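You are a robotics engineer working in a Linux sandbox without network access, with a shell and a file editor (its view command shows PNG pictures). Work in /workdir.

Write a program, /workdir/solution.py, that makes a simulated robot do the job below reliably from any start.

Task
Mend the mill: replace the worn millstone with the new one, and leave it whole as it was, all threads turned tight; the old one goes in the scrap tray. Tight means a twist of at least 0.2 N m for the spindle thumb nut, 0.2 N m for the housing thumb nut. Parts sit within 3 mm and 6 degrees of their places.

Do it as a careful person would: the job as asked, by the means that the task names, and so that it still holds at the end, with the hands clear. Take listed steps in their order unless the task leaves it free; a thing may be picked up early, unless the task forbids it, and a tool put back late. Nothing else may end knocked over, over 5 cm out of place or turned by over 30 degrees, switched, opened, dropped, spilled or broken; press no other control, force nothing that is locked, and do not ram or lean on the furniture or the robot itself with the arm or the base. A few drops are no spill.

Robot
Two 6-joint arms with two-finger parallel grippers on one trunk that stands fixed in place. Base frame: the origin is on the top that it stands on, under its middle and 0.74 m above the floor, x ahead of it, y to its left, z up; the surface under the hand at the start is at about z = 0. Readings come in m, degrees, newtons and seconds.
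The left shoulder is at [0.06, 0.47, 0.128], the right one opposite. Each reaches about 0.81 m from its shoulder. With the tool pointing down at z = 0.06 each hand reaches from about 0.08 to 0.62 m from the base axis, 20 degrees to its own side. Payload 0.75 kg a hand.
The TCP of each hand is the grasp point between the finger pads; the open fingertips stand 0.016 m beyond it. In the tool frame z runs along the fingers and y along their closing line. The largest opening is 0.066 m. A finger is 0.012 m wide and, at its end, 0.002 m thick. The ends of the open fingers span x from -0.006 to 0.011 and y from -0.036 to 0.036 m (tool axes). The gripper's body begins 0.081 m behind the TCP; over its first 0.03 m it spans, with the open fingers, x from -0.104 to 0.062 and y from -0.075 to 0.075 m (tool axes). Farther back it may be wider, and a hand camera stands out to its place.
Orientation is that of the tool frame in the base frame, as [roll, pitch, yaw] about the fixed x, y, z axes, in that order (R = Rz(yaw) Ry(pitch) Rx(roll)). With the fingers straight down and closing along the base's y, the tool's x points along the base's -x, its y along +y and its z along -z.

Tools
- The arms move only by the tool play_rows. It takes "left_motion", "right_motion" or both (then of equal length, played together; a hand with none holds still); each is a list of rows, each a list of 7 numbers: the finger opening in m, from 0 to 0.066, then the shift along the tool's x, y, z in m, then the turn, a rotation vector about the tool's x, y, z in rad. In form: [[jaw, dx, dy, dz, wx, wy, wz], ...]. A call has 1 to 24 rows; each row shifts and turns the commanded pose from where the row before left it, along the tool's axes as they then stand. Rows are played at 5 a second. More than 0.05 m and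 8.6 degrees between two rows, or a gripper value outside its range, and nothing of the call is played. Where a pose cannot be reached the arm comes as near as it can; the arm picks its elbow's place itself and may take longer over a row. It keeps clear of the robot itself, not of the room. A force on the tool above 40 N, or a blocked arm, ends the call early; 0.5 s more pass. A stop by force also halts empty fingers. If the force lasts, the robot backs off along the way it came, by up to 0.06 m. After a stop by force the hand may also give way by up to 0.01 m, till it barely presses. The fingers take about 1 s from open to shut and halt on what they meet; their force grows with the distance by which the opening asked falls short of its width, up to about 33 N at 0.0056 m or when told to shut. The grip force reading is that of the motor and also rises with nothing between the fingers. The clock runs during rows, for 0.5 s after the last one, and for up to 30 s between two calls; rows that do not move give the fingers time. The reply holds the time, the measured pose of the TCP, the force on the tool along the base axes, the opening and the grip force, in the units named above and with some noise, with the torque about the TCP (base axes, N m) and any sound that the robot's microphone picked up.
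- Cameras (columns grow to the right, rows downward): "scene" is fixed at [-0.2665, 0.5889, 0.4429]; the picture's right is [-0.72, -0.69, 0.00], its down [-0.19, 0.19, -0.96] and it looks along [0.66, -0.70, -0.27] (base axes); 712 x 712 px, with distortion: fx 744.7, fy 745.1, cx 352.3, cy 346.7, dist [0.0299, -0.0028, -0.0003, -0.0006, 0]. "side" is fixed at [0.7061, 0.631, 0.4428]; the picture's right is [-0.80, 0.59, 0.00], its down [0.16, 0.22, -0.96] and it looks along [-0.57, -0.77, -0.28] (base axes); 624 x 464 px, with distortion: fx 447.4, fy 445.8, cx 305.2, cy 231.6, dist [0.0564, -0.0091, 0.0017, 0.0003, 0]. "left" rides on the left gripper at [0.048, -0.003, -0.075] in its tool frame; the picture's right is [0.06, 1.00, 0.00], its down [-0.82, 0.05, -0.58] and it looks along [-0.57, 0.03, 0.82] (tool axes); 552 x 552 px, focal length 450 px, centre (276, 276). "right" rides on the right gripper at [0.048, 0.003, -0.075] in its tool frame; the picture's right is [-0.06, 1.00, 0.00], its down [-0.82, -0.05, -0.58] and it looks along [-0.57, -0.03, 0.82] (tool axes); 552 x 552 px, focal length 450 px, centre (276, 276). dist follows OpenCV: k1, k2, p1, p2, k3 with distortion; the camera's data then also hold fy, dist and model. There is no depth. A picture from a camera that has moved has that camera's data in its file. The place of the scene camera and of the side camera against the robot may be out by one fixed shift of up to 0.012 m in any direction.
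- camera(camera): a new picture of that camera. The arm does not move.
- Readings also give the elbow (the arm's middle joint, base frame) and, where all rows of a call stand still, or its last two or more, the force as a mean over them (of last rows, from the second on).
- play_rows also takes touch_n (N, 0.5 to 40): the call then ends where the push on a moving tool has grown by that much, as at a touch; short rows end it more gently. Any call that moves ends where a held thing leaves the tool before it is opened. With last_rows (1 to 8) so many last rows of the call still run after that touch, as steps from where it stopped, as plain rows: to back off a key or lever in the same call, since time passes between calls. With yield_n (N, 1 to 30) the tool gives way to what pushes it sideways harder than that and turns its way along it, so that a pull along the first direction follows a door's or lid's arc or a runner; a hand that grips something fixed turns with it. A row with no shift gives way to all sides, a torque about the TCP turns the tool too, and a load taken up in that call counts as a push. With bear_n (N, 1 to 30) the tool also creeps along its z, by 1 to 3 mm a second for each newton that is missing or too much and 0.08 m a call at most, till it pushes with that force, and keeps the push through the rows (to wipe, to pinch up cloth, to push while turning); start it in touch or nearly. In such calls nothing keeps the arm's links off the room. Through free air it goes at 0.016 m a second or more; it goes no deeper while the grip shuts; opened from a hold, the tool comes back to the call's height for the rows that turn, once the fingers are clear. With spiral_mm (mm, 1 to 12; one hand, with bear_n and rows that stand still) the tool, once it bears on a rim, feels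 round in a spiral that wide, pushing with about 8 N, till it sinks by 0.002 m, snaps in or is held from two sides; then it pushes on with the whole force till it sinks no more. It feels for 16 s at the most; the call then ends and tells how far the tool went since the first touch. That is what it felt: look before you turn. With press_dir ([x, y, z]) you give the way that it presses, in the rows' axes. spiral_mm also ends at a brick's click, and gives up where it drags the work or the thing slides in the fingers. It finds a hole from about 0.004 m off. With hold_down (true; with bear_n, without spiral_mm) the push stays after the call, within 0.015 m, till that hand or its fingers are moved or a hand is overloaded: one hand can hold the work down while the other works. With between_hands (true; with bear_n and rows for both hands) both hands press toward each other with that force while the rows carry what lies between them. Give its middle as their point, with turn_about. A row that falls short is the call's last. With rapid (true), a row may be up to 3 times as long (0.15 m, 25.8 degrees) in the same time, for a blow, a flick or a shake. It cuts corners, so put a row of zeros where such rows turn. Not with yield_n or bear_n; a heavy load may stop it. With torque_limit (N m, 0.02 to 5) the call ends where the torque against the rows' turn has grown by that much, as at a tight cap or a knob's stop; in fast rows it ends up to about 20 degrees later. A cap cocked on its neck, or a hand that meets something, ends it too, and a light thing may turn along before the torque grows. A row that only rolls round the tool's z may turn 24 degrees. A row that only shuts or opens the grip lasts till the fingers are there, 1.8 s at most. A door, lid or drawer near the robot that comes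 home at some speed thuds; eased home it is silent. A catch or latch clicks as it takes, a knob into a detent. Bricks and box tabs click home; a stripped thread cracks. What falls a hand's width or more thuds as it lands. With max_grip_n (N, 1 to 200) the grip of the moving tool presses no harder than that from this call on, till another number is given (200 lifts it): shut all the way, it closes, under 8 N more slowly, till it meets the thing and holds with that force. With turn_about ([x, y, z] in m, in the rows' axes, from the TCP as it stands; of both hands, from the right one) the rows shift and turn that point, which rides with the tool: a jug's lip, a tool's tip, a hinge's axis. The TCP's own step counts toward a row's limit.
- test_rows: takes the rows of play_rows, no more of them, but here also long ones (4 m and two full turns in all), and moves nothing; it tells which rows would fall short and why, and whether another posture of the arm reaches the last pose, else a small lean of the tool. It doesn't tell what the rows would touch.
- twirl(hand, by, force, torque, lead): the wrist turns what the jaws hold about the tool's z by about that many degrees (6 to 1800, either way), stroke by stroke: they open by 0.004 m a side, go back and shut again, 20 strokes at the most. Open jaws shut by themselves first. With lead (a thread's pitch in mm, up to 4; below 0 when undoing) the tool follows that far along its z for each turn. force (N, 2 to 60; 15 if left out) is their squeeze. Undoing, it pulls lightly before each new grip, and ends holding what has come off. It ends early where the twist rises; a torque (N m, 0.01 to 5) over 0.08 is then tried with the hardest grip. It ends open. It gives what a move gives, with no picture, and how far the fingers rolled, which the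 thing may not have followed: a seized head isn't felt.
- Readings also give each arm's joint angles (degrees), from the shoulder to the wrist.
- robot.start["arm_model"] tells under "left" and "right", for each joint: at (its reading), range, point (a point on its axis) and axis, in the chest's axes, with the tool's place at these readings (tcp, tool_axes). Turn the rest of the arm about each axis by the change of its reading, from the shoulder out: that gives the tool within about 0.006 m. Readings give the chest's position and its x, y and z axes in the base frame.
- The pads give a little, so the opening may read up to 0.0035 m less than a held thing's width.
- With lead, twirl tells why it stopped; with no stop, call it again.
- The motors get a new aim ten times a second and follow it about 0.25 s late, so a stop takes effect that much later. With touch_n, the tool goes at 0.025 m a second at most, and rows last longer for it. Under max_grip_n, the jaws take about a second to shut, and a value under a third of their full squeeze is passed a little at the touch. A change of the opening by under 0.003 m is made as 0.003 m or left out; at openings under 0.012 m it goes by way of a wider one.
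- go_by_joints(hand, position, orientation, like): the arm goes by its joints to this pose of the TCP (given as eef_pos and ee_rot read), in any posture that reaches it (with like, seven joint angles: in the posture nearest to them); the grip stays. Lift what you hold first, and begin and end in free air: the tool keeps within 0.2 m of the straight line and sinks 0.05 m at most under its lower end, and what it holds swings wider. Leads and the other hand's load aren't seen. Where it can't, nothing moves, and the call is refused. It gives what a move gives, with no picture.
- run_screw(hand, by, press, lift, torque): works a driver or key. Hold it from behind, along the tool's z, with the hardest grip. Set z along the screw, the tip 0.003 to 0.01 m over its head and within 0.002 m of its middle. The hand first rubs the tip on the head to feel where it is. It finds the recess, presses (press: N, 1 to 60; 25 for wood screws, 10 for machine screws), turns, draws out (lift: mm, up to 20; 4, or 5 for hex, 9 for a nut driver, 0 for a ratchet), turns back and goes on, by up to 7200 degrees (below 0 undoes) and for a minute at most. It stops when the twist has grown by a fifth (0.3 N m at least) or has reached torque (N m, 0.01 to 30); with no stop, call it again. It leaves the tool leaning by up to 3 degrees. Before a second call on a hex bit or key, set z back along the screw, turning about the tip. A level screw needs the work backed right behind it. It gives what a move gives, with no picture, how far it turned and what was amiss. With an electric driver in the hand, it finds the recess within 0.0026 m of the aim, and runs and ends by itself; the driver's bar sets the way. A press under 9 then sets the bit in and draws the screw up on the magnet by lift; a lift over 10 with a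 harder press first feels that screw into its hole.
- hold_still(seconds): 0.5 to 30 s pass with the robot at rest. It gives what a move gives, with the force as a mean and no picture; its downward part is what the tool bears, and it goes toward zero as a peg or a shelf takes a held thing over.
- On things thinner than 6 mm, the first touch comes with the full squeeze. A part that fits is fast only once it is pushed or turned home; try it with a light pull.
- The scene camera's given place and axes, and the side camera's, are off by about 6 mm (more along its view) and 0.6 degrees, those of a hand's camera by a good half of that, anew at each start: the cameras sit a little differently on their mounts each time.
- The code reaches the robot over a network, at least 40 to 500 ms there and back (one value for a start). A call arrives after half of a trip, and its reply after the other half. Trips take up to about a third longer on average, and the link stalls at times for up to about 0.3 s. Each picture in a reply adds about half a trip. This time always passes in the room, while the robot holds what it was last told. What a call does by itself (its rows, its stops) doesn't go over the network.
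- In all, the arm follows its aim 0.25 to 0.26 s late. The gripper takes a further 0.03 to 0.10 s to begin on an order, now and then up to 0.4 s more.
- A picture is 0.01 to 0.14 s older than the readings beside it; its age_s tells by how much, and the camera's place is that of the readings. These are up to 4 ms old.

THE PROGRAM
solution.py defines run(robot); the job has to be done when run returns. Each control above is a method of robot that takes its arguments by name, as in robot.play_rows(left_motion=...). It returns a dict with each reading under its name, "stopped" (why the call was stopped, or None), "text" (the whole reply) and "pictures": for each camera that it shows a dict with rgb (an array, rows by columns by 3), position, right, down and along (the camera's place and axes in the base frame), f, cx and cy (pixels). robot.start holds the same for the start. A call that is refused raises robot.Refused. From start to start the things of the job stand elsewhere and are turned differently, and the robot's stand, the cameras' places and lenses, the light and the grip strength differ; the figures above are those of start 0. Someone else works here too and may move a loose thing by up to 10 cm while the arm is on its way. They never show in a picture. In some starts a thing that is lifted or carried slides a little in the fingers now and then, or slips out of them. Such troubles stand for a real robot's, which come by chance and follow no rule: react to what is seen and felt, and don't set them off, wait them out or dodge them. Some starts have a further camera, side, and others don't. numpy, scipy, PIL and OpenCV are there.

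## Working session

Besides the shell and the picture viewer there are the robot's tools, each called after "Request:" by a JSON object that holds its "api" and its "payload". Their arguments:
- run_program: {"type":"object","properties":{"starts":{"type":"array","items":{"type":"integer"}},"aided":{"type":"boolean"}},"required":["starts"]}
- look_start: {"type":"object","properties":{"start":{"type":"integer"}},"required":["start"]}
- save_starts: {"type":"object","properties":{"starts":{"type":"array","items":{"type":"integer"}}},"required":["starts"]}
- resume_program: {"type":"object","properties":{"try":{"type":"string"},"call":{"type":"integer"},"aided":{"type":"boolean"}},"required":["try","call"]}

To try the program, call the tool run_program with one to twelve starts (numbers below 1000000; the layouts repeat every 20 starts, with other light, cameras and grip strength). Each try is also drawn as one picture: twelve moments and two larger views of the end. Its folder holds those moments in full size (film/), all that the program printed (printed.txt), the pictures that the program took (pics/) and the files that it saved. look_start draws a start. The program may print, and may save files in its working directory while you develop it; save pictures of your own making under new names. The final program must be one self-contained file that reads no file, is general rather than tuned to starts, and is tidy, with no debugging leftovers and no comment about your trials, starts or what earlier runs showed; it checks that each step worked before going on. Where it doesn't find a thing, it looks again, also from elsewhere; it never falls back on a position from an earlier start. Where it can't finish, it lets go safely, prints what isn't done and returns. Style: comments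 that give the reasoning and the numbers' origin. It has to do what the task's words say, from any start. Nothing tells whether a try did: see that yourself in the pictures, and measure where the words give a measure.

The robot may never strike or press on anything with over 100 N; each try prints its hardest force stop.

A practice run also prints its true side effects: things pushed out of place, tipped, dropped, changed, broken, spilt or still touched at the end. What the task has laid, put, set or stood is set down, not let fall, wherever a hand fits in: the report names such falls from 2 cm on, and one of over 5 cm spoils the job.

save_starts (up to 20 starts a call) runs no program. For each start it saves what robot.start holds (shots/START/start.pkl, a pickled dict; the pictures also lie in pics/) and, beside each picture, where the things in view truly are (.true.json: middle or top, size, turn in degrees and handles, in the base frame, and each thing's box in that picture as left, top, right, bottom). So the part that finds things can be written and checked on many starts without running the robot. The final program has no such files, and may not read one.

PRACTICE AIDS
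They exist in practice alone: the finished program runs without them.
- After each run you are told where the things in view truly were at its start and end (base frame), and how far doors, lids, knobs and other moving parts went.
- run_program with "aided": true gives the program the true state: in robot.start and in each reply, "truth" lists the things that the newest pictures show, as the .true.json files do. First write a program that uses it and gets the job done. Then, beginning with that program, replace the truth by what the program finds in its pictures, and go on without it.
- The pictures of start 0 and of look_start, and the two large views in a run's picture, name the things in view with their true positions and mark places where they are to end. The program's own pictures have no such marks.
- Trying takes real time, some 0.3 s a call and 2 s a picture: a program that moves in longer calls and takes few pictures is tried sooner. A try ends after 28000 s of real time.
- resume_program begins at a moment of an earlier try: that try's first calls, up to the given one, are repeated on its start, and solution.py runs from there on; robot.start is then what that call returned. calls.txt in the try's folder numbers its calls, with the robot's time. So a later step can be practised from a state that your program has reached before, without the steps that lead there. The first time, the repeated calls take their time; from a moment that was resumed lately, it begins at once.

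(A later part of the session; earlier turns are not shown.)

```bash
cd /workdir; cut -c1-220 runs/010_start22/log.txt | sed -n '150,330p' | grep -v ' roll . -\?165 ' 
```

```text
[131 286s r565] go r [  0.   0. 147.] err [-0.3 -1.5  0.  -0.1  0.  -0.2] F [-5.7, -10.3, -3.3] 0.0361   
[140 319s r638] go r [  0.   0. 151.] err [-2.2 -0.8 -3.7 -0.3  0.5 -0.2] F [-4.2, -6.4, -3.4] 0.0361   
[142 324s r655] go r [ -1.  -0. 153.] err [-0.1 -0.4 -1.7 -0.1  0.   0.4] F [-4.4, -5.6, -3.8] 0.0253 L  
[143 325s r657] go r [ -1.  -1. 159.] err [ 0.4  0.8  2.   0.2 -0.1  0.2] F [-5.9, -9.5, -4.9] 0.0253 L vs seat [ 0.2  0.5 19.8] 
[144 326s r659] go r [ -1.  -1. 164.] err [-0.1 -0.3  1.5  0.  -0.   0.1] F [-4.7, -7.8, -4.7] 0.0253 L vs seat [-0.3 -0.6 24.8] 
[145 328s r662] roll r 0 -> -0.7 [ -0.2   0.2 165.6] F [0.0, 0.6, -0.8] M 0.08 0.0253 32.9 
[146 334s r670] go r [  71. -350.   77.] err [ 0.7  0.5 -2.1  0.1 -0.   0.4] F [1.1, 0.6, 2.7] 0.0253   
[147 334s r672] look r False 0.0 0 [0.  0.  0.3 0.  0.1 0. ] spindle nut 0.71 [ 0.8 -0.1  0.2  0.2  0.4  0. ] at [  70.  -349.8   57. ] tilt [0.3 0.2] [([0.384, -0.384, 0.065], -152.0, 1)]
[148 335s r674] go r [  71. -350.   60.] err [ 0.5  1.2 -0.5  0.3 -0.  -0.1] F [0.1, -0.1, 3.0] 0.0253   
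[149 339s r680] go r [  71. -350.   29.] err [ 1.3  0.8  3.5  0.3 -0.4 -0.2] F [0.6, 0.7, 10.9] 0.0253 T  
[150 341s r686] grip r 0.042300000000000004 0.0423 0.1 [-0.   0.   0.1  0.   0.   0. ]
[151 342s r688] go r [  73. -349.   78.] err [-0.7 -0.5  1.4 -0.  -0.  -0.2] F [-0.4, 0.4, -5.7] 0.0423   
[152 342s r688] look r False 0.0 0 [0. 0. 0. 0. 0. 0.]
[152 342s r688] sight spindle nut [  71.6 -349.    14.3] 150.9 0.81 [([0.385, -0.384, 0.023], -153.0, 0)]
[152 342s r688] STEP 6 scrap ['worn stone']
[152 342s r688] choose worn stone right 60 0
[153 347s r693] go r [  0.   0. 179.] err [ 0.9 -0.9  3.  -0.1  0.1 -0. ] F [-6.5, -11.4, -4.6] 0.066   
[154 347s r693] look r True 0.94 309 [-0.2  0.2 -0.  -0.  -0.1  0. ]
[155 349s r695] go r [  0.   0. 149.] err [-0.1  2.5 -0.7  0.1 -0.1  0.2] F [6.1, 10.2, 1.6] 0.066   
[156 349s r696] look r True 0.9 327 [-0.1 -0.2 -0.   0.1  0.1  0. ]
[157 350s r697] go r [  0.   0. 144.] err [-0.6  1.8 -0.8 -0.   0.   0.2] F [8.2, 12.8, 2.4] 0.066   
[158 352s r700] go r [  0.   0. 123.] err [ 0.7  0.3 -0.4  0.  -0.5 -0.4] F [4.1, 8.0, 1.5] 0.066 T  
[159 354s r703] grip r 0 0.0552 32.6 [-0.2 -0.3 -0.  -0.  -0.  -0. ]
[160 355s r707] go r [  0.  -0. 130.] err [-0.  -0.7 -1.4 -0.3  0.1  0. ] F [-1.4, -1.4, -6.4] 0.0552 L vs seat [ 0.1 -1.3  5.6] 
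[161 358s r714] go r [  0.  -0. 163.] err [-0.3 -0.5  0.1 -0.2  0.  -0.1] F [0.3, 0.3, -4.7] 0.0552 L vs seat [-0.1 -1.1 40.1] 
[162 358s r715] look r True 0.86 120 [ 0.3  0.   0.  -0.  -0.  -0. ] worn stone 0.78 [-0.4 -0.1  0.4  0.  -0.  -0. ] at [  0.5  -0.8 142.7] tilt [-0.1  0.2] [([0.316, -0.036, 0.153], -90.0, 0)]
[163 363s r721] go r [  80. -231.   99.] err [ 0.3 -0.7  1.1  0.1  0.1 -0.2] F [1.2, 1.1, 1.4] 0.0552   
[164 363s r722] look r False 0.0 0 [-0.  0. -0. -0.  0. -0.] worn stone 0.58 [ 0.  -0.1 -0.1  0.2 -0.1 -0.1] at [  80.5 -231.6   79.7] tilt [-0.   0.1] [([0.394, -0.266, 0.089], -118.0, 0)]
[164 363s r722] sight scrap tray [  72.1 -228.9   15.1] -0.1 0.8 [([0.385, -0.265, 0.028], -90.0, 0)]
[165 365s r725] go r [  72. -229.   67.] err [-0.6 -0.5 -1.5  0.1 -0.  -0.2] F [1.2, 0.9, 1.2] 0.0552   
[166 368s r730] go r [  72. -229.   36.] err [-0.8  0.5  2.5 -0.  -0.4  0.5] F [0.9, 0.6, 8.8] 0.0552 T  
[167 370s r734] grip r 0.066 0.066 0.0 [ 0.6  0.2 -0.   0.1 -0.2 -0.1]
[168 372s r736] go r [  72. -228.   84.] err [-1.2  0.3  0.2 -0.1  0.1  0.4] F [-0.4, 0.2, -4.4] 0.066   
[169 372s r737] look r False 0.0 0 [-0.  0. -0. -0.  0. -0.]
[169 372s r737] sight worn stone [  71.  -228.1   18.8] -26.4 0.77 [([0.385, -0.263, 0.028], -116.0, 0)]
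[169 372s r737] STEP 7 put_on ['new stone']
[169 372s r738] choose new stone left -49 0.15
[170 376s r741] go r [ -22. -408.  220.] err [-1.8  0.6  0.2  0.3 -0.7  0.1] F [1.3, 1.0, -3.3] 0.066   
[171 378s r744] go l [-64. 286.  90.] err [ 0.2 -1.  -4.3  0.1  0.4 -0. ] F [0.3, 0.3, 2.7] 0.066   
[172 378s r744] look l True 1.0 49 [-3.   0.5 -0.4  0.1  0.   0.2]
[172 378s r744] sight new stone [-67.  287.2  14.2] -0.2 0.96 [([0.25, 0.251, 0.024], 134.0, 0)]
[173 380s r746] go l [-67. 287.  60.] err [-0.5 -2.1 -1.1  0.1  0.1 -0.5] F [1.1, -0.3, 3.1] 0.066   
[174 380s r747] look l True 1.0 43 [-0.2 -0.  -0.  -0.   0.   0.1]
[174 380s r747] sight new stone [-67.2 287.2  13.9] -0.4 0.96 [([0.25, 0.251, 0.024], 134.0, 0)]
[175 381s r748] go l [-67. 287.  55.] err [-1.5 -0.8 -0.6  0.2  0.2 -0.2] F [0.8, -1.8, 2.5] 0.066   
[176 384s r750] go l [-67. 287.  34.] err [ 0.3  0.6 -0.  -0.2  0.1 -0.2] F [-0.6, -0.8, 3.8] 0.066 T  
[177 385s r754] grip l 0 0.0552 33.0 [ 0.3 -0.3 -0.2 -0.  -0.   0.3]
[178 386s r757] go l [-67. 287.  41.] err [-0.4  2.3  0.7  0.1 -0.1  0. ] F [0.2, -0.1, -6.6] 0.0552 L  
[179 388s r759] go l [-67. 287.  47.] err [-0.9  1.8  0.7 -0.1  0.1  0.3] F [0.7, 1.1, -4.9] 0.0552 L  
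[180 388s r760] look l True 1.0 31 [-0.  -0.1 -0.2  0.   0.   0. ] new stone 0.93 [ 0.5 -0.  -0.2 -0.   0.2 -0.1] at [-67.8 289.3  27.4] tilt [ 0.2 -0. ] [([0.249, 0.253, 0.038], 135.0, 0)]
[181 392s r766] go l [  0.  -0. 195.] err [2.4 2.3 0.2 0.  0.3 0.4] F [-8.5, 14.8, -7.7] 0.0552  vs seat [ 2.3  2.3 72.2] 
[182 392s r767] look l True 0.97 93 [ 0.8 -0.7  0.3 -0.1 -0.  -0.3] new stone 0.93 [ 0.  -0.  -0.1  0.1 -0.   0.1] at [  3.1   1.5 175.6] tilt [0.3 0.2] [([0.318, -0.034, 0.186], 121.0, 0)]
[183 394s r770] go l [  0.  -0. 168.] err [ 3.5  0.2 -4.   0.3  0.2  0.5] F [9.9, -17.5, 2.6] 0.0552  vs seat [ 3.4  0.3 41. ] 
[184 394s r771] look l True 0.93 112 [-0.1  0.4  0.  -0.  -0.1 -0. ] new stone 0.88 [ 0.  -0.  -0.   0.1  0.1  0.1] at [  3.3   0.7 144. ] tilt [ 0.2 -0.3] [([0.318, -0.035, 0.154], 121.0, 0)]
[185 395s r773] go l [  0.  -0. 163.] err [ 2.9  1.1 -1.5  0.   0.1  0.4] F [10.2, -16.8, 1.6] 0.0552  vs seat [ 2.9  1.1 38.5] 
[186 397s r774] go l [  0.  -0. 159.] err [ 1.1 -0.1 -1.   0.   0.1  0.1] F [9.0, -16.8, 1.9] 0.0552  vs seat [ 1.1 -0.1 35. ] 
[187 399s r778] go l [  0.  -0. 149.] err [-0.2 -0.3  3.7 -0.1 -0.3 -0.1] F [4.5, -9.2, 1.8] 0.0552 L vs seat [-0.1 -0.3 30.2] 
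[188 400s r781] go l [  0.   1. 163.] err [-2.2  0.1  1.  -0.1  0.1 -0.2] F [-6.7, 12.9, -5.4] 0.0552  vs seat [-2.1  0.9 41. ] 
[189 402s r783] go l [  0.   1. 159.] err [-0.3 -0.2  0.6  0.  -0.3 -0.3] F [2.4, -4.1, 3.0] 0.0552  vs seat [-0.   0.6 36.6] 
[190 404s r786] go l [  0.   1. 149.] err [-1.1 -0.3 -1.6  0.2  0.2 -0.2] F [4.6, -7.7, -0.8] 0.0552 L vs seat [-0.9  0.6 24.9] 
[191 407s r792] go l [ -0.   0. 121.] err [-0.  -0.3  1.8 -0.1  0.1 -0.2] F [8.2, -14.7, 2.4] 0.0552 T vs seat [-0.5  0.  -0.2] 
[192 407s r793] look l True 0.91 151 [ 0.2 -0.4  0.3  0.  -0.  -0.1] new stone 0.93 [ 0.   0.  -0.1 -0.  -0.1  0.1] at [ -0.3  -0.4 103.3] tilt [-0.1  0.1] [([0.315, -0.036, 0.113], 121.0, 0)]
[193 408s r795] grip l 0.066 0.066 0.1 [-0.  -0.2 -0.4 -0.2 -0.1  0.1]
[194 410s r796] go l [ -0.  -1. 168.] err [-0.4  0.3  4.5 -0.4  0.1  0.2] F [-7.9, 13.0, -5.4] 0.066   
[195 410s r797] look l True 0.69 178 [-0.2 -0.1 -0.3 -0.   0.1  0.1]
[195 410s r797] sits new stone True 0.96 [-0.5 -0.4  0.4  0.1 -0.1  0.4] [([0.315, -0.036, 0.113], 121.0, 0)]
[195 410s r797] STEP 8 put_on ['spindle nut']
[195 410s r797] choose spindle nut right 15 0
[196 414s r802] go l [-28. 468. 220.] err [ 0.5 -0.3  0.4 -0.3 -0.2 -0.3] F [5.0, -1.7, 2.9] 0.066   
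[197 416s r804] go r [  72. -349.   88.] err [-0.4 -1.9 -2.6 -0.4  0.   0.1] F [-7.0, -2.9, -0.3] 0.0559   
[198 416s r805] look r False 0.0 0 [-0.  0. -0. -0.  0. -0.]
[198 416s r805] sight spindle nut [  71.6 -348.7   14.4] 151.1 0.84 [([0.385, -0.384, 0.023], -153.0, 0)]
[199 418s r806] go r [  72. -349.   58.] err [ 0.9 -0.2 -0.8 -0.1  0.  -0. ] F [1.3, -0.6, 3.1] 0.0421   
[200 418s r807] look r False 0.0 0 [-0.  0. -0. -0.  0. -0.]
[200 418s r807] sight spindle nut [  71.5 -349.2   14.6] 148.8 0.75 [([0.385, -0.384, 0.023], -153.0, 0)]
[201 419s r808] go r [  72. -349.   54.] err [-0.5  0.7 -0.   0.1  0.1 -0.1] F [2.2, 0.0, 3.5] 0.0421   
[202 422s r811] go r [  72. -349.   36.] err [0.6 0.7 0.4 0.1 0.1 0.1] F [1.3, 0.8, 3.5] 0.0421 T  
[203 423s r813] grip r 0 0.0253 33.5 [-0.2  0.1 -0.4  0.2  0.1  0.2]
[204 424s r816] go r [  72. -348.   43.] err [-1.2  0.1  0.4  0.   0.3  0. ] F [-0.3, 0.3, -5.9] 0.0253 L  
[205 425s r819] go r [  72. -348.   49.] err [-0.7 -1.1  0.7  0.1  0.1 -0.1] F [-1.0, -0.7, -5.0] 0.0253 L  
[206 425s r819] look r False 0.0 0 [-0.  0. -0. -0.  0. -0.] spindle nut 0.77 [-0.5 -0.  -0.6 -0.  -0.   0. ] at [  70.9 -349.5   28.5] tilt [ 0.2 -0.3] [([0.384, -0.384, 0.037], -152.0, 0)]
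[207 430s r827] go r [  0.   0. 196.] err [ 1.4 -0.7  2.3 -0.1 -0.  -0.5] F [-6.5, -12.8, -5.1] 0.0253  vs seat [ 1.4 -0.7 54.3] 
[208 430s r828] look r True 0.96 220 [ 0.5  0.5 -0.2  0.1  0.2 -0. ] spindle nut 0.84 [ 0.  -0.1  0.1  0.   0.   0.1] at [  1.8  -0.2 177. ] tilt [0.2 0. ] [([0.316, -0.036, 0.187], -108.0, 0)]
[209 432s r831] go r [  0.   0. 169.] err [ 1.6  1.6 -1.1  0.   0.   0.1] F [7.7, 13.3, 2.6] 0.0253  vs seat [ 1.6  1.6 23.9] 
[210 432s r832] look r True 0.99 237 [ 0.1 -0.2 -0.   0.   0.1 -0. ] spindle nut 0.87 [ 0.  -0.  -0.   0.   0.1 -0.1] at [  1.6   1.5 146.9] tilt [0.2 0. ] [([0.316, -0.034, 0.156], -107.0, 1)]
[211 434s r834] go r [  0.   0. 164.] err [ 1.1  0.2 -0.8 -0.1  0.1  0.1] F [7.7, 13.9, 2.8] 0.0253  vs seat [ 1.   0.2 19.2] 
[212 435s r836] go r [  0.   0. 160.] err [ 1.4  0.1 -0.1 -0.   0.   0.1] F [7.6, 12.5, 3.5] 0.0253  vs seat [ 1.4  0.1 15.9] 
[213 437s r841] go r [  0.   0. 150.] err [ 0.4  0.3  0.7  0.2 -0.1 -0.2] F [8.4, 13.6, 1.7] 0.0253 L vs seat [0.4 0.4 7.2] 
[214 437s r842] look r True 1.0 227 [ 0.   0.3  0.1 -0.  -0.   0. ] spindle nut 0.91 [-0.1  0.  -0.  -0.2  0.4 -0.1] at [  0.5   0.8 130.3] tilt [0.3 0.1] [([0.315, -0.035, 0.14], -107.0, 0)]
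[215 438s r844] grip r 0.042300000000000004 0.0421 0.0 [-0.4 -0.8 -1.4 -0.1  0.  -0.1]
[217 441s r848] grip r 0 0.0258 33.1 [-0.3 -0.2  0.   0.   0.1  0.2]
[218 442s r851] go r [ -1.  -1. 149.] err [-0. -0.  2.  0.  0.  0.] F [6.3, 11.5, 3.2] 0.0258 L  
[221 453s r874] go r [  0.   0. 149.] err [-3.8 -0.9  2.9  0.  -0.2  0. ] F [-6.3, -8.7, -3.1] 0.0359   
[228 478s r929] go r [  0.   0. 146.] err [ 1.   0.3  1.6  0.2 -0.1 -0. ] F [0.4, 0.0, 1.9] 0.0357   
[234 504s r1001] play_rows {'torque_limit': 0.2} | stopped in row 9 (right hand): the torque grew by the amount asked; the commanded pose is now the measured one
[235 506s r1003] roll r -30 -> -30.0 [ -0.3   0.9 142.6] F [3.3, 5.4, 1.0] M -0.09 0.0361 0.0 
[236 507s r1004] roll r -24 -> -25.0 [ -0.3   0.9 142.6] F [-1.2, -2.0, -0.1] M 0.08 0.0361 0.1 
[237 508s r1005] torque 0.089
[238 509s r1007] grip r 0 0.0258 32.9 [ 0.8  0.1 -0.1  0.1 -0.1 -0.1]
[239 510s r1010] roll r -22 -> -23.3 [  0.6   1.  142.5] F [3.9, 5.1, 1.8] M 0.36 0.0258 33.2 
[240 511s r1013] torque 0.251
[241 512s r1015] roll r -20 -> -21.2 [  0.6   1.  142.5] F [2.6, 4.3, 1.7] M 0.3 0.0255 33.3 
[242 513s r1019] torque 0.241
[243 514s r1021] roll r -18 -> -19.2 [  0.6   1.1 142.5] F [3.0, 4.1, 2.3] M 0.24 0.0253 33.0 
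[244 515s r1024] torque 0.191
[245 516s r1027] roll r -16 -> -17.0 [  0.5   0.8 142.5] F [2.3, 4.0, 3.3] M 0.15 0.0253 33.1 
[246 516s r1030] torque 0.119
[247 518s r1034] roll r -14 -> -15.4 [  0.6   0.9 142.5] F [3.7, 6.3, 4.0] M 0.34 0.0253 33.1 
[248 518s r1037] torque 0.292
[249 520s r1041] roll r -12 -> -13.4 [  0.6   1.  142.5] F [-0.7, -2.6, 0.4] M 0.39 0.0251 33.6 
[250 520s r1043] torque 0.38
[251 521s r1046] roll r -10 -> -11.7 [  0.6   1.  142.5] F [3.3, 2.1, 1.1] M 0.47 0.0251 32.8 
[252 522s r1049] torque 0.39
[253 523s r1053] roll r -8 -> -9.5 [  0.6   0.6 142.5] F [-1.2, -3.7, -0.6] M 0.56 0.0253 32.6 
[254 524s r1056] torque 0.457
[255 525s r1058] grip r 0.036 0.0361 0.1 [ 0.  -0.1  0.  -0.1  0.  -0.4]
[255 525s r1058] TIGHTEN spindle nut 0.368
[256 526s r1059] roll r 0 -> -0.9 [  0.4   0.5 142.5] F [-0.8, -3.2, -0.6] M 0.11 0.0421 0.1 
[257 528s r1060] go r [  0.   0. 187.] err [ 0.5 -0.6 -1.4 -0.6  0.1 -0.1] F [-6.9, -12.9, -5.5] 0.0421   
[258 528s r1061] look r True 0.93 263 [ 0.1 -0.1 -0.  -0.   0.   0. ]
[258 528s r1061] sits spindle nut True 0.89 [ 0.2  0.4  1.2  0.2 -0.1  0. ] [([0.315, -0.035, 0.132], -123.0, 0)]
[258 528s r1061] STEP 9 put_on ['housing']
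[258 528s r1061] choose housing right 2 0
[259 531s r1064] go r [ -90. -219.  132.] err [ 4.5 -0.5  0.6  0.5 -0.5  0.7] F [4.5, 5.9, 1.4] 0.066   
[260 531s r1065] look r False 0.0 0 [-0.2  0.   0.1 -0.3 -0.1 -0. ]
[260 531s r1065] sight housing [ -89.7 -218.9   13.7] 2.2 0.99 [([0.224, -0.255, 0.045], -88.0, 0)]
[261 533s r1067] go r [ -90. -219.  102.] err [ 0.8 -1.  -2.2 -0.3  0.4 -0.1] F [1.2, -0.5, 3.2] 0.066   
[262 533s r1067] look r False 0.0 0 [-0.  0.  0. -0. -0.  0.]
[262 533s r1068] sight housing [ -89.5 -219.2   13.7] 2.1 0.98 [([0.224, -0.255, 0.045], -88.0, 0)]
[263 534s r1069] go r [ -89. -219.   97.] err [-0.2 -0.8 -1.3 -0.3  0.3 -0.1] F [1.2, 1.8, 3.7] 0.066   
[264 537s r1071] go r [ -89. -219.   72.] err [ 0.   0.8 -0.9 -0.2  0.2  0. ] F [1.5, 0.1, 3.5] 0.066 T  
[265 539s r1076] grip r 0 0.0495 33.5 [-0.3 -1.1 -2.3  0.  -0.1  0.1]
[266 540s r1080] go r [ -90. -219.   76.] err [-0.3 -1.6 -2.2 -0.3 -0.   0. ] F [0.7, -1.2, -7.1] 0.0495 L  
[267 542s r1082] go r [ -90. -219.   82.] err [-0.6 -1.3 -1.6 -0.4  0.2  0.1] F [1.1, -0.2, -7.5] 0.0495 L  
[268 542s r1083] look r False 0.0 0 [-0.  0.  0. -0. -0.  0.] housing 0.93 [-0.4 -0.1 -2.2 -0.2  0.   0.1] at [ -90.  -221.2   25. ] tilt [0.1 0.2] [([0.223, -0.256, 0.056], -88.0, 0)]
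[269 547s r1091] go r [-60.   0. 214.] err [-2.1 -1.3  3.3  0.3  0.   0. ] F [-0.1, -1.2, -1.0] 0.0495   
[270 547s r1092] look r False 0.0 0 [-0.  0.  0. -0. -0.  0.] housing 0.94 [-0.1  0.  -0.1 -0.  -0.2 -0.2] at [-62.   -1.  162.4] tilt [-0.1 -0.3] [([0.252, -0.037, 0.194], -90.0, 0)]
[270 547s r1092] PRINT Trouble: the mill is not where it was.
[271 548s r1093] grip l 0.066 0.066 0.1 [-0.2  0.1  0.   0.   0.   0. ]
[272 550s r1095] go l [-27. 468. 265.] err [ 3.5 -0.5 -2.4 -0.1  0.6 -0. ] F [-4.5, 2.0, -4.6] 0.066   
[273 553s r1101] go r [ -21. -407.  220.] err [-2.2  1.4 -2.5 -0.4  0.2  0. ] F [0.0, 0.7, -3.3] 0.0495   
[274 557s r1106] go l [-62. 119. 260.] err [ 2.8 -1.2  3.5 -0.4 -0.4 -0.2] F [-3.6, 6.3, -3.6] 0.066   
[275 557s r1107] look l True 0.87 245 [ 0.5 -0.5 -0.1  0.   0.  -0. ]
[276 559s r1110] go l [-120.  257.  260.] err [-0.2 -0.6  1.2 -0.3 -0.2  0.1] F [2.0, -6.3, 3.6] 0.066   
[277 559s r1111] look l True 0.86 216 [-0.   0.3  0.4  0.1 -0.  -0. ]
[277 559s r1111] sight worn stone [  70.2 -226.4   18.8] -26.5 0.94 [([0.385, -0.263, 0.028], -116.0, 0)]
[277 559s r1111] sight scrap tray [  72.1 -235.6   14.8] 2.2 0.0 [([0.385, -0.265, 0.028], -90.0, 0)]
[277 559s r1111] search scrap tray [  72.1 -228.9   15.1   -0.1    0. ] [([0.385, -0.265, 0.028], -90.0, 0)]
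[278 562s r1116] go l [ -5. 324. 260.] err [-0.8 -1.9 -1.2  0.3  0.4  0.1] F [-5.0, 3.0, -4.8] 0.066   
[279 562s r1116] look l False 0.0 0 [ 0.  -0.1 -0.1 -0.  -0.  -0. ]
[279 562s r1116] sight left housing nut [128.7 388.6  14. ] -120.4 1.0 [([0.444, 0.354, 0.024], -62.0, 0), ([0.444, -0.423, 0.024], -159.0, 0)]
[280 564s r1119] go l [-27. 468. 259.] err [-2.9 -1.2  0.5 -0.1 -0.1 -0.1] F [5.2, -2.4, 2.7] 0.066   
[281 568s r1123] go r [ -62. -110.  260.] err [ 0.5 -0.6 -2.  -0.4 -0.1  0.6] F [-3.2, -4.8, -6.6] 0.0495   
[282 568s r1125] look r False 1.0 21 [-0. -0.  0. -0. -0. -0.] housing 0.84 [ 0.2 -0.   5.1  0.   0.1  2.8] at [-49.8 -90.4 202.8] tilt [-10.9 -19.4] [([0.259, -0.137, 0.231], -32.0, 23)]
[283 570s r1128] go r [ -70. -167.  330.] err [ 1.4  0.  -1.7 -0.4 -0.1 -0.3] F [-4.3, -5.2, -8.9] 0.0495   
[284 570s r1130] search_mill False 3 [309.8 -33.    0.2] [1.   0.32 0.33 0.26 0.16 0.16]
[285 573s r1135] go r [-110.  -67.  330.] err [-0.6  1.   1.3 -0.1  0.  -0.1] F [-3.9, -9.6, -11.1] 0.049   
```

```bash
cd /workdir; cut -c1-220 runs/010_start22/log.txt | sed -n '331,420p' | grep -v ' roll . -\?165 '; tail -30 runs/010_start22/log.txt | cut -c1-220
```

```text
[286 573s r1137] search_mill False 3 [309.8 -33.    0.2] [0.16 0.14 0.13 0.12 0.11 0.13]
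[287 576s r1142] go r [-110. -217.  330.] err [-1.3  0.8  1.6  0.6 -0.1 -0. ] F [2.7, 5.1, 2.2] 0.049   
[288 576s r1143] search_mill False 3 [309.8 -33.    0.2] [0.13 0.55 0.55 0.36 0.25 0.38]
[289 580s r1147] go r [ -11. -267.  330.] err [ 1.6 -1.5 -2.2 -0.2  0.3  0. ] F [-5.3, -3.9, -8.3] 0.049   
[290 580s r1148] search_mill False 3 [309.8 -33.    0.2] [0.13 0.55 0.55 0.36 0.25 0.38]
[291 583s r1153] go r [ -91. -347.  330.] err [-0.7 -1.2 -0.9  0.4 -0.2 -0.2] F [4.2, 1.8, 3.0] 0.049   
[292 583s r1153] search_mill False 3 [309.8 -33.    0.2] [0.13 0.55 0.55 0.36 0.25 0.38]
[293 586s r1158] go r [-160. -217.  330.] err [ 0.1  0.8 -3.2 -0.2 -0.2  0. ] F [-2.0, -3.2, -7.3] 0.049   
[294 586s r1161] search_mill True 3 [308.6 -34.1   0.2] [0.72 0.71 0.72 0.72 0.71 0.72]
[295 590s r1166] go r [ -62. -110.  260.] err [ 0.4  0.8  1.  -0.   0.3  0. ] F [-0.1, 1.6, 1.8] 0.049   
[296 590s r1167] look r False 1.0 18 [-0. -0.  0. -0. -0. -0.] housing 0.8 [-0.1  0.1  1.2  0.  -0.1  3.5] at [-49.7 -88.4 204.9] tilt [-10.8 -19.7] [([0.258, -0.136, 0.233], -36.0, 23)]
[297 593s r1172] go r [-121. -249.  260.] err [ 0.6 -0.6  2.1  0.  -0.4  0.6] F [2.7, 4.9, 1.4] 0.049   
[298 593s r1173] look r True 0.93 171 [-0.1 -0.  -0.2 -0.1  0.  -0.1] housing 0.93 [-0.1  0.   0.1  0.  -0.1  0.1] at [-119.5 -249.3  200.7] tilt [-0.4 -0.5] [([0.194, -0.287, 0.232], -41.0, 0)]
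[298 593s r1173] sight worn stone [  71.  -228.1   18.8] -26.4 0.0 [([0.385, -0.263, 0.028], -116.0, 0)]
[298 593s r1173] search worn stone [  71.  -228.1   18.8  -26.4    0. ] [([0.385, -0.263, 0.028], -116.0, 0)]
[299 596s r1177] go r [  -4. -313.  260.] err [-0.  -1.1 -3.2  0.2  0.4 -0.1] F [-4.9, -2.3, -7.1] 0.049   
[300 596s r1178] look r False 0.0 0 [ 0.   0.   0.1  0.  -0.   0. ] housing 0.87 [ 0.2 -0.  -0.1  0.1  0.2 -0. ] at [  -4.1 -313.   195.7] tilt [ 0.2 -0.5] [([0.309, -0.349, 0.227], -70.0, 0)]
[300 596s r1178] sight right housing nut [ 131.3 -388.7   14.1] 148.7 0.0 [([0.444, 0.354, 0.024], -62.0, 0), ([0.444, -0.423, 0.024], -159.0, 0)]
[300 596s r1178] search right housing nut [ 131.3 -388.7   14.1  148.7    0. ] [([0.444, 0.354, 0.024], -62.0, 0), ([0.444, -0.423, 0.024], -159.0, 0)]
[300 596s r1178] sight worn stone [  71.  -228.1   18.8] -26.4 0.0 [([0.385, -0.263, 0.028], -116.0, 0)]
[300 596s r1178] search worn stone [  71.  -228.1   18.8  -26.4    0. ] [([0.385, -0.263, 0.028], -116.0, 0)]
[300 596s r1178] sight scrap tray [  72.1 -228.9   15.1] -0.1 0.0 [([0.385, -0.265, 0.028], -90.0, 0)]
[300 596s r1178] search scrap tray [  72.1 -228.9   15.1   -0.1    0. ] [([0.385, -0.265, 0.028], -90.0, 0)]
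[301 600s r1184] go r [-60.   0. 220.] err [ 1.6 -1.6 -0.5 -0.4 -0.3 -0.1] F [-4.1, -12.7, -8.6] 0.049   
[302 600s r1185] look r False 0.0 0 [ 0.  0.  0.  0. -0.  0.] housing 0.93 [-0.2  0.   0.1 -0.  -0.1 -0.1] at [-57.8  -2.  158.4] tilt [-0.4  0.4] [([0.255, -0.039, 0.19], -90.0, 1)]
[302 600s r1185] PRINT Trouble: the mill is not where it was.
[303 605s r1193] go r [ -20. -406.  220.] err [-1.5  1.7 -0.4  0.7 -0.2  0. ] F [6.0, 1.7, 1.2] 0.049   
[304 608s r1198] go l [-62. 119. 260.] err [ 3.7  0.9 -0.1 -0.3 -0.3  0.2] F [-3.5, 7.0, -3.7] 0.066   
[305 608s r1199] look l True 0.87 248 [ 0.3 -0.2 -0.2 -0.   0.   0. ]
[306 611s r1202] go l [-120.  258.  260.] err [-0.2  0.3  1.7 -0.1  0.1 -0.1] F [2.6, -4.7, 2.2] 0.066   
[307 611s r1203] look l True 0.88 221 [-0.1  0.1  0.4  0.  -0.  -0. ]
[307 611s r1203] sight worn stone [  70.2 -226.4   18.8] -26.5 0.94 [([0.385, -0.263, 0.028], -116.0, 0)]
[307 611s r1203] sight scrap tray [  71.9 -237.    14.9] 2.7 0.0 [([0.385, -0.265, 0.028], -90.0, 0)]
[307 611s r1203] search scrap tray [  72.1 -228.9   15.1   -0.1    0. ] [([0.385, -0.265, 0.028], -90.0, 0)]
[308 614s r1207] go l [ -5. 324. 260.] err [ 0.7 -0.1 -2.1  0.3 -0.   0.2] F [-5.7, 2.3, -5.2] 0.066   
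[309 614s r1208] look l False 0.0 0 [-0.  -0.  -0.1 -0.   0.  -0. ]
[309 614s r1208] sight left housing nut [129.1 388.8  14.1] -120.5 0.97 [([0.444, 0.354, 0.024], -62.0, 0), ([0.444, -0.423, 0.024], -159.0, 0)]
[310 616s r1211] go l [-27. 468. 258.] err [-2.7 -1.8  0.9 -0.1 -0.2 -0.5] F [5.6, -2.1, 2.7] 0.066   
[311 619s r1215] go r [ -62. -110.  260.] err [ 1.6  0.3 -2.6 -0.6  0.1 -0.1] F [-3.1, -6.0, -6.4] 0.049   
[312 619s r1216] look r False 1.0 19 [-0. -0.  0.  0. -0.  0.] housing 0.79 [ 0.1  0.  -0.1 -0.   0.   0.1] at [-48.4 -89.4 201.2] tilt [-11.  -19.2] [([0.259, -0.137, 0.23], -36.0, 23)]
[313 621s r1219] go r [ -69. -166.  330.] err [ 0.8  0.8 -1.7 -0.1  0.2 -0.1] F [-4.5, -6.1, -8.6] 0.049   
[314 621s r1221] search_mill False 3 [308.4 -34.1   0.2] [1.   0.3  0.35 0.3  0.16 0.24]
[315 624s r1226] go r [-109.  -66.  330.] err [-0.5 -0.4  0.3 -0.3  0.1  0. ] F [-3.8, -9.9, -11.0] 0.049   
[316 624s r1228] search_mill False 3 [308.4 -34.1   0.2] [0.24 0.15 0.14 0.14 0.14 0.12]
[317 628s r1233] go r [-109. -216.  330.] err [-2.1 -2.2  0.6  0.6 -0.2 -0.2] F [2.9, 6.0, 2.6] 0.049   
[318 628s r1234] search_mill False 3 [308.4 -34.1   0.2] [0.12 0.58 0.58 0.38 0.38 0.29]
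[319 631s r1239] go r [  -9. -266.  330.] err [-0.2  0.5 -2.8 -0.4  0.6  0.2] F [-5.6, -3.3, -9.1] 0.049   
[320 631s r1239] search_mill False 3 [308.4 -34.1   0.2] [0.12 0.58 0.58 0.38 0.38 0.29]
[321 634s r1244] go r [ -90. -346.  329.] err [-1.1 -1.7  1.2  0.3 -0.4 -0.5] F [5.1, 1.3, 3.4] 0.049   
[322 634s r1245] search_mill False 3 [308.4 -34.1   0.2] [0.12 0.58 0.58 0.38 0.38 0.29]
[323 637s r1250] go r [-159. -215.  330.] err [ 2.1  2.8 -0.7 -0.  -0.2  0. ] F [-0.9, -3.8, -6.1] 0.049   
[324 637s r1252] search_mill True 3 [308.5 -33.7   0.2] [0.7  0.7  0.7  0.69 0.7  0.69]
[325 641s r1257] go r [ -62. -110.  260.] err [-3.6  2.   0.3 -0.   0.5  0.2] F [0.3, 1.0, 1.1] 0.049   
[326 641s r1258] look r False 0.94 17 [-0. -0.  0.  0. -0. -0.] housing 0.81 [ 0.  0.  0. -0.  0.  0.] at [-54.  -87.1 204.2] tilt [-10.5 -19.8] [([0.254, -0.134, 0.233], -36.0, 23)]
[327 644s r1261] go r [-121. -249.  260.] err [ 1.7 -0.6  1.6  0.4 -0.7  0.4] F [1.7, 5.9, 1.6] 0.049   
[328 644s r1262] look r True 0.96 175 [-0.4  0.3 -0.2 -0.1  0.1  0. ] housing 0.91 [-0.2  0.   0.1  0.  -0.1  0.1] at [-118.4 -248.7  200.1] tilt [-0.6 -0.8] [([0.194, -0.286, 0.232], -41.0, 1)]
[328 644s r1262] sight worn stone [  71.  -228.1   18.8] -26.4 0.0 [([0.385, -0.263, 0.028], -116.0, 0)]
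[328 644s r1263] search worn stone [  71.  -228.1   18.8  -26.4    0. ] [([0.385, -0.263, 0.028], -116.0, 0)]
[329 646s r1266] go r [  -4. -313.  260.] err [ 0.2  1.7 -3.3  0.1  0.5 -0. ] F [-6.0, -2.1, -6.5] 0.049   
[330 646s r1267] look r False 0.0 0 [ 0.  -0.1  0.1  0.  -0.1 -0. ] housing 0.87 [ 0.2 -0.1 -0.1  0.1  0.2 -0. ] at [  -3.8 -310.5  195.6] tilt [ 0.3 -0.3] [([0.309, -0.347, 0.227], -70.0, 0)]
[330 646s r1267] sight right housing nut [ 131.3 -388.7   14.1] 148.7 0.0 [([0.444, 0.354, 0.024], -62.0, 0), ([0.444, -0.423, 0.024], -159.0, 0)]
[330 646s r1268] search right housing nut [ 131.3 -388.7   14.1  148.7    0. ] [([0.444, 0.354, 0.024], -62.0, 0), ([0.444, -0.423, 0.024], -159.0, 0)]
[330 646s r1268] sight worn stone [  71.  -228.1   18.8] -26.4 0.0 [([0.385, -0.263, 0.028], -116.0, 0)]
[330 646s r1268] search worn stone [  71.  -228.1   18.8  -26.4    0. ] [([0.385, -0.263, 0.028], -116.0, 0)]
[330 646s r1268] sight scrap tray [  72.1 -228.9   15.1] -0.1 0.0 [([0.385, -0.265, 0.028], -90.0, 0)]
[330 646s r1268] search scrap tray [  72.1 -228.9   15.1   -0.1    0. ] [([0.385, -0.265, 0.028], -90.0, 0)]
[331 651s r1274] go r [-60.   0. 220.] err [ 0.2 -1.4 -1.4 -0.7  0.  -0.1] F [-5.0, -11.6, -7.3] 0.049   
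[332 651s r1275] look r False 0.0 0 [ 0. -0.  0. -0. -0. -0.] housing 0.93 [-0.2  0.   0.1 -0.  -0.1 -0.1] at [-59.6  -2.1 157.4] tilt [-0.1  0.6] [([0.254, -0.038, 0.189], -90.0, 1)]
[332 651s r1275] PRINT Trouble: the mill is not where it was.
[333 656s r1282] go r [ -20. -406.  220.] err [ 0.1 -0.5  0.3  0.7 -0.5  0.1] F [5.4, 2.4, 0.5] 0.049   
[334 659s r1287] go l [-62. 119. 260.] err [ 1.2 -0.5  0.6 -0.1 -0.3  0. ] F [-3.9, 6.0, -2.8] 0.066   
[335 659s r1288] look l True 0.86 246 [ 0.1 -0.3 -0.2 -0.1  0.1  0. ]
[336 662s r1291] go l [-120.  258.  260.] err [ 0.8  2.1  0.  -0.   0.3  0.4] F [2.1, -6.7, 2.7] 0.066   
[337 662s r1292] look l True 0.88 222 [-0.1  0.2  0.4  0.  -0.  -0.1]
[337 662s r1292] sight worn stone [  70.2 -226.1   18.9] -26.6 0.94 [([0.385, -0.263, 0.028], -116.0, 0)]
[337 662s r1292] sight scrap tray [  72.  -234.4   14.8] 2.1 0.0 [([0.385, -0.265, 0.028], -90.0, 0)]
[337 662s r1293] search scrap tray [  72.1 -228.9   15.1   -0.1    0. ] [([0.385, -0.265, 0.028], -90.0, 0)]
[338 664s r1296] go l [ -5. 324. 260.] err [ 2.8  1.3 -2.5  0.3  0.3 -0.1] F [-4.9, 3.2, -4.9] 0.066   
[339 664s r1297] look l False 0.0 0 [ 0.  -0.  -0.1  0.   0.   0. ]
[339 664s r1297] sight left housing nut [128.8 388.5  14.1] -120.3 0.94 [([0.444, 0.354, 0.024], -62.0, 0), ([0.444, -0.423, 0.024], -159.0, 0)]
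[340 667s r1300] go l [-27. 468. 257.] err [-0.5 -1.1  3.3 -0.  -0.2 -0.2] F [5.2, -2.3, 3.7] 0.066   
[341 670s r1305] go r [ -62. -110.  260.] err [ 0.5 -0.5 -3.7 -0.5  0.1 -0.2] F [-3.8, -7.0, -5.9] 0.049   
[342 670s r1306] look r False 1.0 18 [ 0. -0.  0.  0. -0. -0.] housing 0.79 [ 0.1  0.  -0.1 -0.   0.   0.1] at [-49.3 -90.1 200. ] tilt [-11.1 -19.2] [([0.258, -0.137, 0.229], -36.0, 23)]
[343 672s r1309] go r [ -69. -166.  330.] err [-0.6  0.7 -1.6 -0.1  0.3  0.4] F [-4.4, -6.8, -9.8] 0.049   
[344 672s r1312] search_mill False 3 [308.9 -34.1   0.3] [1.   0.32 0.33 0.36 0.19 0.4 ]
[345 675s r1316] go r [-109.  -66.  330.] err [ 3.1 -1.9 -0.  -0.3  0.1 -0.1] F [-4.2, -10.0, -11.7] 0.049   
[346 675s r1318] search_mill False 3 [308.9 -34.1   0.3] [0.4  0.13 0.14 0.16 0.12 0.11]
[347 679s r1322] go r [-109. -216.  330.] err [-0.  -1.   0.2  0.5 -0.2 -0. ] F [3.1, 6.2, 3.0] 0.049   
[348 679s r1324] search_mill False 3 [308.9 -34.1   0.3] [0.11 0.56 0.56 0.37 0.38 0.24]
[349 682s r1328] go r [ -10. -266.  329.] err [-1.6  0.8 -1.7 -0.3  0.3 -0. ] F [-5.8, -3.8, -9.8] 0.049   
[413 789s r1516] go r [-159. -215.  330.] err [ 2.4  2.4 -2.4 -0.1 -0.2 -0.2] F [0.8, -3.2, -5.2] 0.0481   
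[414 789s r1519] search_mill True 3 [308.9 -34.1   0.3] [0.69 0.69 0.69 0.69 0.68 0.69]
[415 793s r1524] go r [ -62. -110.  260.] err [-1.2  1.2  0.8  0.2  0.2 -0.1] F [0.4, 0.8, 1.1] 0.0481   
[416 793s r1525] look r False 0.94 15 [-0. -0.  0.  0. -0. -0.] housing 0.75 [ 0.  0. -0. -0. -0.  0.] at [-50.8 -86.8 204.8] tilt [-10.2 -18.6] [([0.257, -0.133, 0.234], -42.0, 21)]
[417 796s r1529] go r [-121. -249.  260.] err [ 0.6 -0.8  2.1  0.2 -0.4  0.5] F [3.0, 4.8, 1.9] 0.0481   
[418 796s r1530] look r True 0.95 171 [-0.1  0.4 -0.1 -0.   0.  -0. ] housing 0.84 [-0.2  0.1  0.1 -0.1 -0.1  0.1] at [-119.1 -248.   200.3] tilt [0.6 0.6] [([0.194, -0.285, 0.232], -47.0, 1)]
[418 796s r1530] sight worn stone [  71.  -228.1   18.8] -26.4 0.0 [([0.385, -0.263, 0.028], -116.0, 0)]
[418 796s r1530] search worn stone [  71.  -228.1   18.8  -26.4    0. ] [([0.385, -0.263, 0.028], -116.0, 0)]
[419 798s r1534] go r [  -4. -313.  260.] err [ 0.5  0.6 -2.5  0.2  0.3 -0.1] F [-4.9, -2.3, -7.7] 0.0481   
[420 798s r1535] look r False 0.0 0 [-0. -0.  0.  0. -0.  0.] housing 0.79 [ 0.3 -0.1 -0.1  0.1  0.3  0. ] at [  -2.8 -310.9  196. ] tilt [1.7 0.3] [([0.311, -0.347, 0.227], -76.0, 2)]
[420 798s r1535] sight right housing nut [ 131.3 -388.7   14.1] 148.7 0.0 [([0.444, 0.354, 0.024], -62.0, 0), ([0.444, -0.423, 0.024], -159.0, 0)]
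[420 798s r1535] search right housing nut [ 131.3 -388.7   14.1  148.7    0. ] [([0.444, 0.354, 0.024], -62.0, 0), ([0.444, -0.423, 0.024], -159.0, 0)]
[420 798s r1535] sight worn stone [  71.  -228.1   18.8] -26.4 0.0 [([0.385, -0.263, 0.028], -116.0, 0)]
[420 798s r1535] search worn stone [  71.  -228.1   18.8  -26.4    0. ] [([0.385, -0.263, 0.028], -116.0, 0)]
[420 798s r1535] sight scrap tray [  72.1 -228.9   15.1] -0.1 0.0 [([0.385, -0.265, 0.028], -90.0, 0)]
[420 798s r1535] search scrap tray [  72.1 -228.9   15.1   -0.1    0. ] [([0.385, -0.265, 0.028], -90.0, 0)]
[421 802s r1540] go r [-63.  -1. 220.] err [ 1.9 -2.4  0.3 -0.5  0.  -0.1] F [-4.5, -12.2, -8.0] 0.0481   
[422 802s r1541] look r False 0.0 0 [-0. -0.  0. -0. -0.  0.] housing 0.91 [-0.3  0.2  0.1 -0.2 -0.2 -0. ] at [-57.9  -2.6 159.2] tilt [-0.2  0.2] [([0.255, -0.039, 0.191], -90.0, 1)]
[422 802s r1541] PRINT Trouble: the mill is not where it was.
[422 802s r1541] STEP 99 stand_back []
[423 807s r1550] go r [ -93. -221.  121.] err [ 0.  -0.3 -1.1  0.3  0.2 -0.1] F [0.8, 0.8, 1.8] 0.0481   
[424 807s r1551] look r False 0.08 1 [-0. -0.  0. -0. -0.  0.] housing 0.83 [ 1.5 -0.   2.  -0.   1.9  1.3] at [ -91.6 -220.4   55.9] tilt [2. 0.] [([0.222, -0.257, 0.087], -91.0, 3)]
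[425 809s r1553] go r [ -94. -221.  106.] err [-0.7  0.3 -0.5 -0.2  0.1 -0.3] F [1.3, 0.7, 1.5] 0.0481   
[426 812s r1560] go r [ -94. -221.   75.] err [ 1.3  2.3  2.4  0.5 -0.5  0.3] F [0.4, 1.1, 9.4] 0.0481 T  
[427 814s r1565] grip r 0.066 0.066 0.1 [ 0.3 -0.2 -0.  -0.1 -0.1 -0. ]
[428 816s r1567] go r [ -92. -219.  122.] err [-0.3 -0.4  0.8  0.3  0.   0.6] F [0.0, 0.3, -4.9] 0.066   
[429 816s r1568] look r True 1.0 42 [-0.6 -0.6 -0.2 -0.1  0.  -0. ]
[429 816s r1568] sight housing [ -89.4 -217.8   12.9] 0.4 0.98 [([0.224, -0.254, 0.045], -90.0, 0)]
[430 818s r1571] go r [ -21. -406.  220.] err [-0.1  2.1 -1.4  0.3  0.1  0.1] F [-5.2, 1.4, -4.2] 0.066   
[430 818s r1571] PRINT Not done: put on the housing; put on the right housing nut; put on the left housing nut; put on the funnel
```

```bash
cd /workdir; for s in 29 35; do echo == $s; grep -n 'PRINT\|STEP\|TIGHTEN\|sits\|stopped\|torque ' runs/010_start$s/log.txt | cut -c1-190; done
```

```text
== 29
1:[0 0s r0] STEP 0 survey []
25:[17 33s r49] STEP 1 take_off ['funnel']
33:[24 46s r64] play_rows {'touch_n': 12} | stopped in row 3 (left hand): the force on the tool changed by as much as was asked; the commanded pose now lies on the row's line, as far along a
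34:[24 46s r64] go l [-41. -26. 220.] err [-0.9 -0.6 17.8 -0.1  0.4  0.2] F [-0.6, -0.7, -0.8] 0.02 T  stopped in row 3 (left hand): the force on the tool changed 
35:[25 48s r65] play_rows {'touch_n': 12} | stopped in row 2 (left hand): the force on the tool changed by as much as was asked; the commanded pose now lies on the row's line, as far along a
36:[25 48s r65] go l [-41. -26. 220.] err [-1.   0.5 16.7 -0.1  0.2  0.1] F [-5.2, 9.7, -5.4] 0.02 T  stopped in row 2 (left hand): the force on the tool changed 
37:[25 48s r65] PRINT Trouble: the fingers met something at the funnel.
78:[59 107s r156] STEP 2 take_off ['left housing nut']
108:[89 193s r335] play_rows {'touch_n': 12} | stopped in row 13 (left hand): the force on the tool changed by as much as was asked; the commanded pose now lies on the row's line, as far alo
109:[89 193s r335] go l [-30. 390.  32.] err [-1.8  0.1  2.6  0.   0.1  0.3] F [-0.5, 0.7, 1.0] 0.0257 T  stopped in row 13 (left hand): the force on the tool changed
110:[90 194s r339] play_rows {'touch_n': 12} | stopped in row 3 (left hand): the force on the tool changed by as much as was asked; the commanded pose now lies on the row's line, as far alon
111:[90 194s r339] go l [-30. 390.  32.] err [-1.4  0.1  2.5 -0.2  0.1 -0.3] F [3.7, -0.4, 1.7] 0.0257 T  stopped in row 3 (left hand): the force on the tool changed 
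116:[93 197s r345] STEP 3 take_off ['right housing nut']
150:[125 288s r537] STEP 4 take_off ['housing']
171:[143 326s r596] STEP 5 take_off ['spindle nut']
203:[175 417s r774] play_rows {'touch_n': 12} | stopped in row 13 (left hand): the force on the tool changed by as much as was asked; the commanded pose now lies on the row's line, as far al
204:[175 417s r774] go l [-49. 320.  29.] err [ 0.3 -0.7  3.1 -0.2  0.1  0.4] F [2.4, -1.4, 1.5] 0.0255 T  stopped in row 13 (left hand): the force on the tool changed
205:[176 419s r779] play_rows {'touch_n': 12} | stopped in row 4 (left hand): the force on the tool changed by as much as was asked; the commanded pose now lies on the row's line, as far alo
206:[176 419s r779] go l [-49. 320.  29.] err [ 0.2 -0.8  3.  -0.2  0.  -0.5] F [-0.5, -1.1, 1.6] 0.0255 T  stopped in row 4 (left hand): the force on the tool changed 
211:[179 422s r784] STEP 6 scrap ['worn stone']
233:[197 458s r838] STEP 7 put_on ['new stone']
260:[220 498s r897] sits new stone True 0.96 [-0.  -0.5  0.3  0.1 -0.2 -0.7] [([0.315, 0.064, 0.113], -165.0, 0)]
261:[220 498s r897] STEP 8 put_on ['spindle nut']
269:[224 505s r906] PRINT Trouble: the spindle nut is not where it was.
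347:[283 638s r1154] play_rows {'torque_limit': 0.2} | stopped in row 7 (left hand): the torque grew by the amount asked; the commanded pose is now the measured one
348:[283 638s r1154] roll l 165 -> 58.0 [  0.8   1.6 143.2] F [1.4, -0.3, -0.6] M -0.32 0.0253 32.7 stopped in row 7 (left hand): the torque grew by the amount 
351:[286 642s r1159] torque 0.09
354:[289 645s r1169] torque 0.378
356:[291 648s r1176] torque 0.358
358:[293 650s r1182] torque 0.301
360:[295 652s r1189] torque 0.328
362:[297 655s r1196] torque 0.271
364:[299 657s r1202] torque 0.289
366:[301 659s r1210] torque 0.199
368:[303 662s r1217] torque 0.15
370:[305 664s r1225] torque 0.048
372:[307 667s r1233] torque 0.25
374:[309 669s r1240] torque 0.339
376:[311 671s r1248] torque 0.411
378:[313 674s r1255] torque 0.501
380:[314 675s r1258] TIGHTEN spindle nut 0.411
384:[317 678s r1262] sits spindle nut True 0.79 [-0.1  0.6 -0.7 -0.3  0.1  0. ] [([0.315, 0.065, 0.132], -127.0, 0)]
385:[317 678s r1262] STEP 9 put_on ['housing']
401:[329 702s r1297] PRINT Trouble: the mill is not where it was.
416:[343 728s r1346] PRINT Trouble: the mill cannot be found.
431:[357 754s r1393] PRINT Trouble: the mill cannot be found.
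446:[371 780s r1440] PRINT Trouble: the mill cannot be found.
461:[385 806s r1486] PRINT Trouble: the mill cannot be found.
476:[399 833s r1535] PRINT Trouble: the mill cannot be found.
477:[399 833s r1535] STEP 99 stand_back []
487:[407 852s r1566] PRINT Not done: put on the housing; put on the right housing nut; put on the left housing nut; put on the funnel
== 35
1:[0 0s r0] STEP 0 survey []
24:[17 35s r49] STEP 1 take_off ['funnel']
44:[35 69s r107] STEP 2 take_off ['left housing nut']
78:[67 165s r311] STEP 3 take_off ['right housing nut']
108:[97 257s r505] play_rows {'touch_n': 12} | stopped in row 12 (right hand): the force on the tool changed by as much as was asked; the commanded pose now lies on the row's line, as far al
109:[97 257s r505] go r [ 131. -390.   33.] err [ 1.2 -0.9  3.4  0.1 -0.2  0.2] F [2.7, 1.7, 3.6] 0.0252 T  stopped in row 12 (right hand): the force on the tool change
115:[101 262s r517] STEP 4 take_off ['housing']
135:[118 298s r573] STEP 5 take_off ['spindle nut']
169:[150 389s r756] STEP 6 scrap ['worn stone']
190:[167 424s r808] STEP 7 put_on ['new stone']
217:[190 466s r873] sits new stone True 0.96 [-0.1  0.3  1.7  0.4  0.   0.2] [([0.315, -0.036, 0.113], -24.0, 0)]
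218:[190 466s r873] STEP 8 put_on ['spindle nut']
262:[232 580s r1091] play_rows {'torque_limit': 0.2} | stopped in row 5 (right hand): the torque grew by the amount asked; the commanded pose is now the measured one
263:[232 580s r1091] roll r 165 -> 49.3 [ -1.2   0.8 143.9] F [-0.3, -0.1, -0.1] M -0.28 0.0252 33.4 stopped in row 5 (right hand): the torque grew by the amount
266:[235 584s r1098] torque 0.084
269:[238 588s r1107] torque 0.271
271:[240 591s r1114] torque 0.281
273:[242 593s r1121] torque 0.249
275:[244 596s r1129] torque 0.193
277:[246 598s r1138] torque 0.263
279:[248 601s r1146] torque 0.314
281:[250 604s r1153] torque 0.384
283:[252 606s r1163] torque 0.373
285:[254 609s r1171] torque 0.409
287:[256 611s r1179] torque 0.405
289:[258 614s r1188] torque 0.422
291:[259 615s r1191] TIGHTEN spindle nut 0.337
295:[262 619s r1196] sits spindle nut True 0.79 [-0.4  0.4  0.3 -0.1 -0.4 -0. ] [([0.315, -0.035, 0.132], -125.0, 0)]
296:[262 619s r1196] STEP 9 put_on ['housing']
312:[274 642s r1232] PRINT Trouble: the mill is not where it was.
357:[306 707s r1342] PRINT Trouble: the mill is not where it was.
400:[336 769s r1448] PRINT Trouble: the mill is not where it was.
443:[366 833s r1557] PRINT Trouble: the mill is not where it was.
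486:[396 896s r1666] PRINT Trouble: the mill is not where it was.
529:[426 959s r1772] PRINT Trouble: the mill is not where it was.
530:[426 959s r1772] STEP 99 stand_back []
540:[434 979s r1801] PRINT Not done: put on the housing; put on the right housing nut; put on the left housing nut; put on the funnel
```

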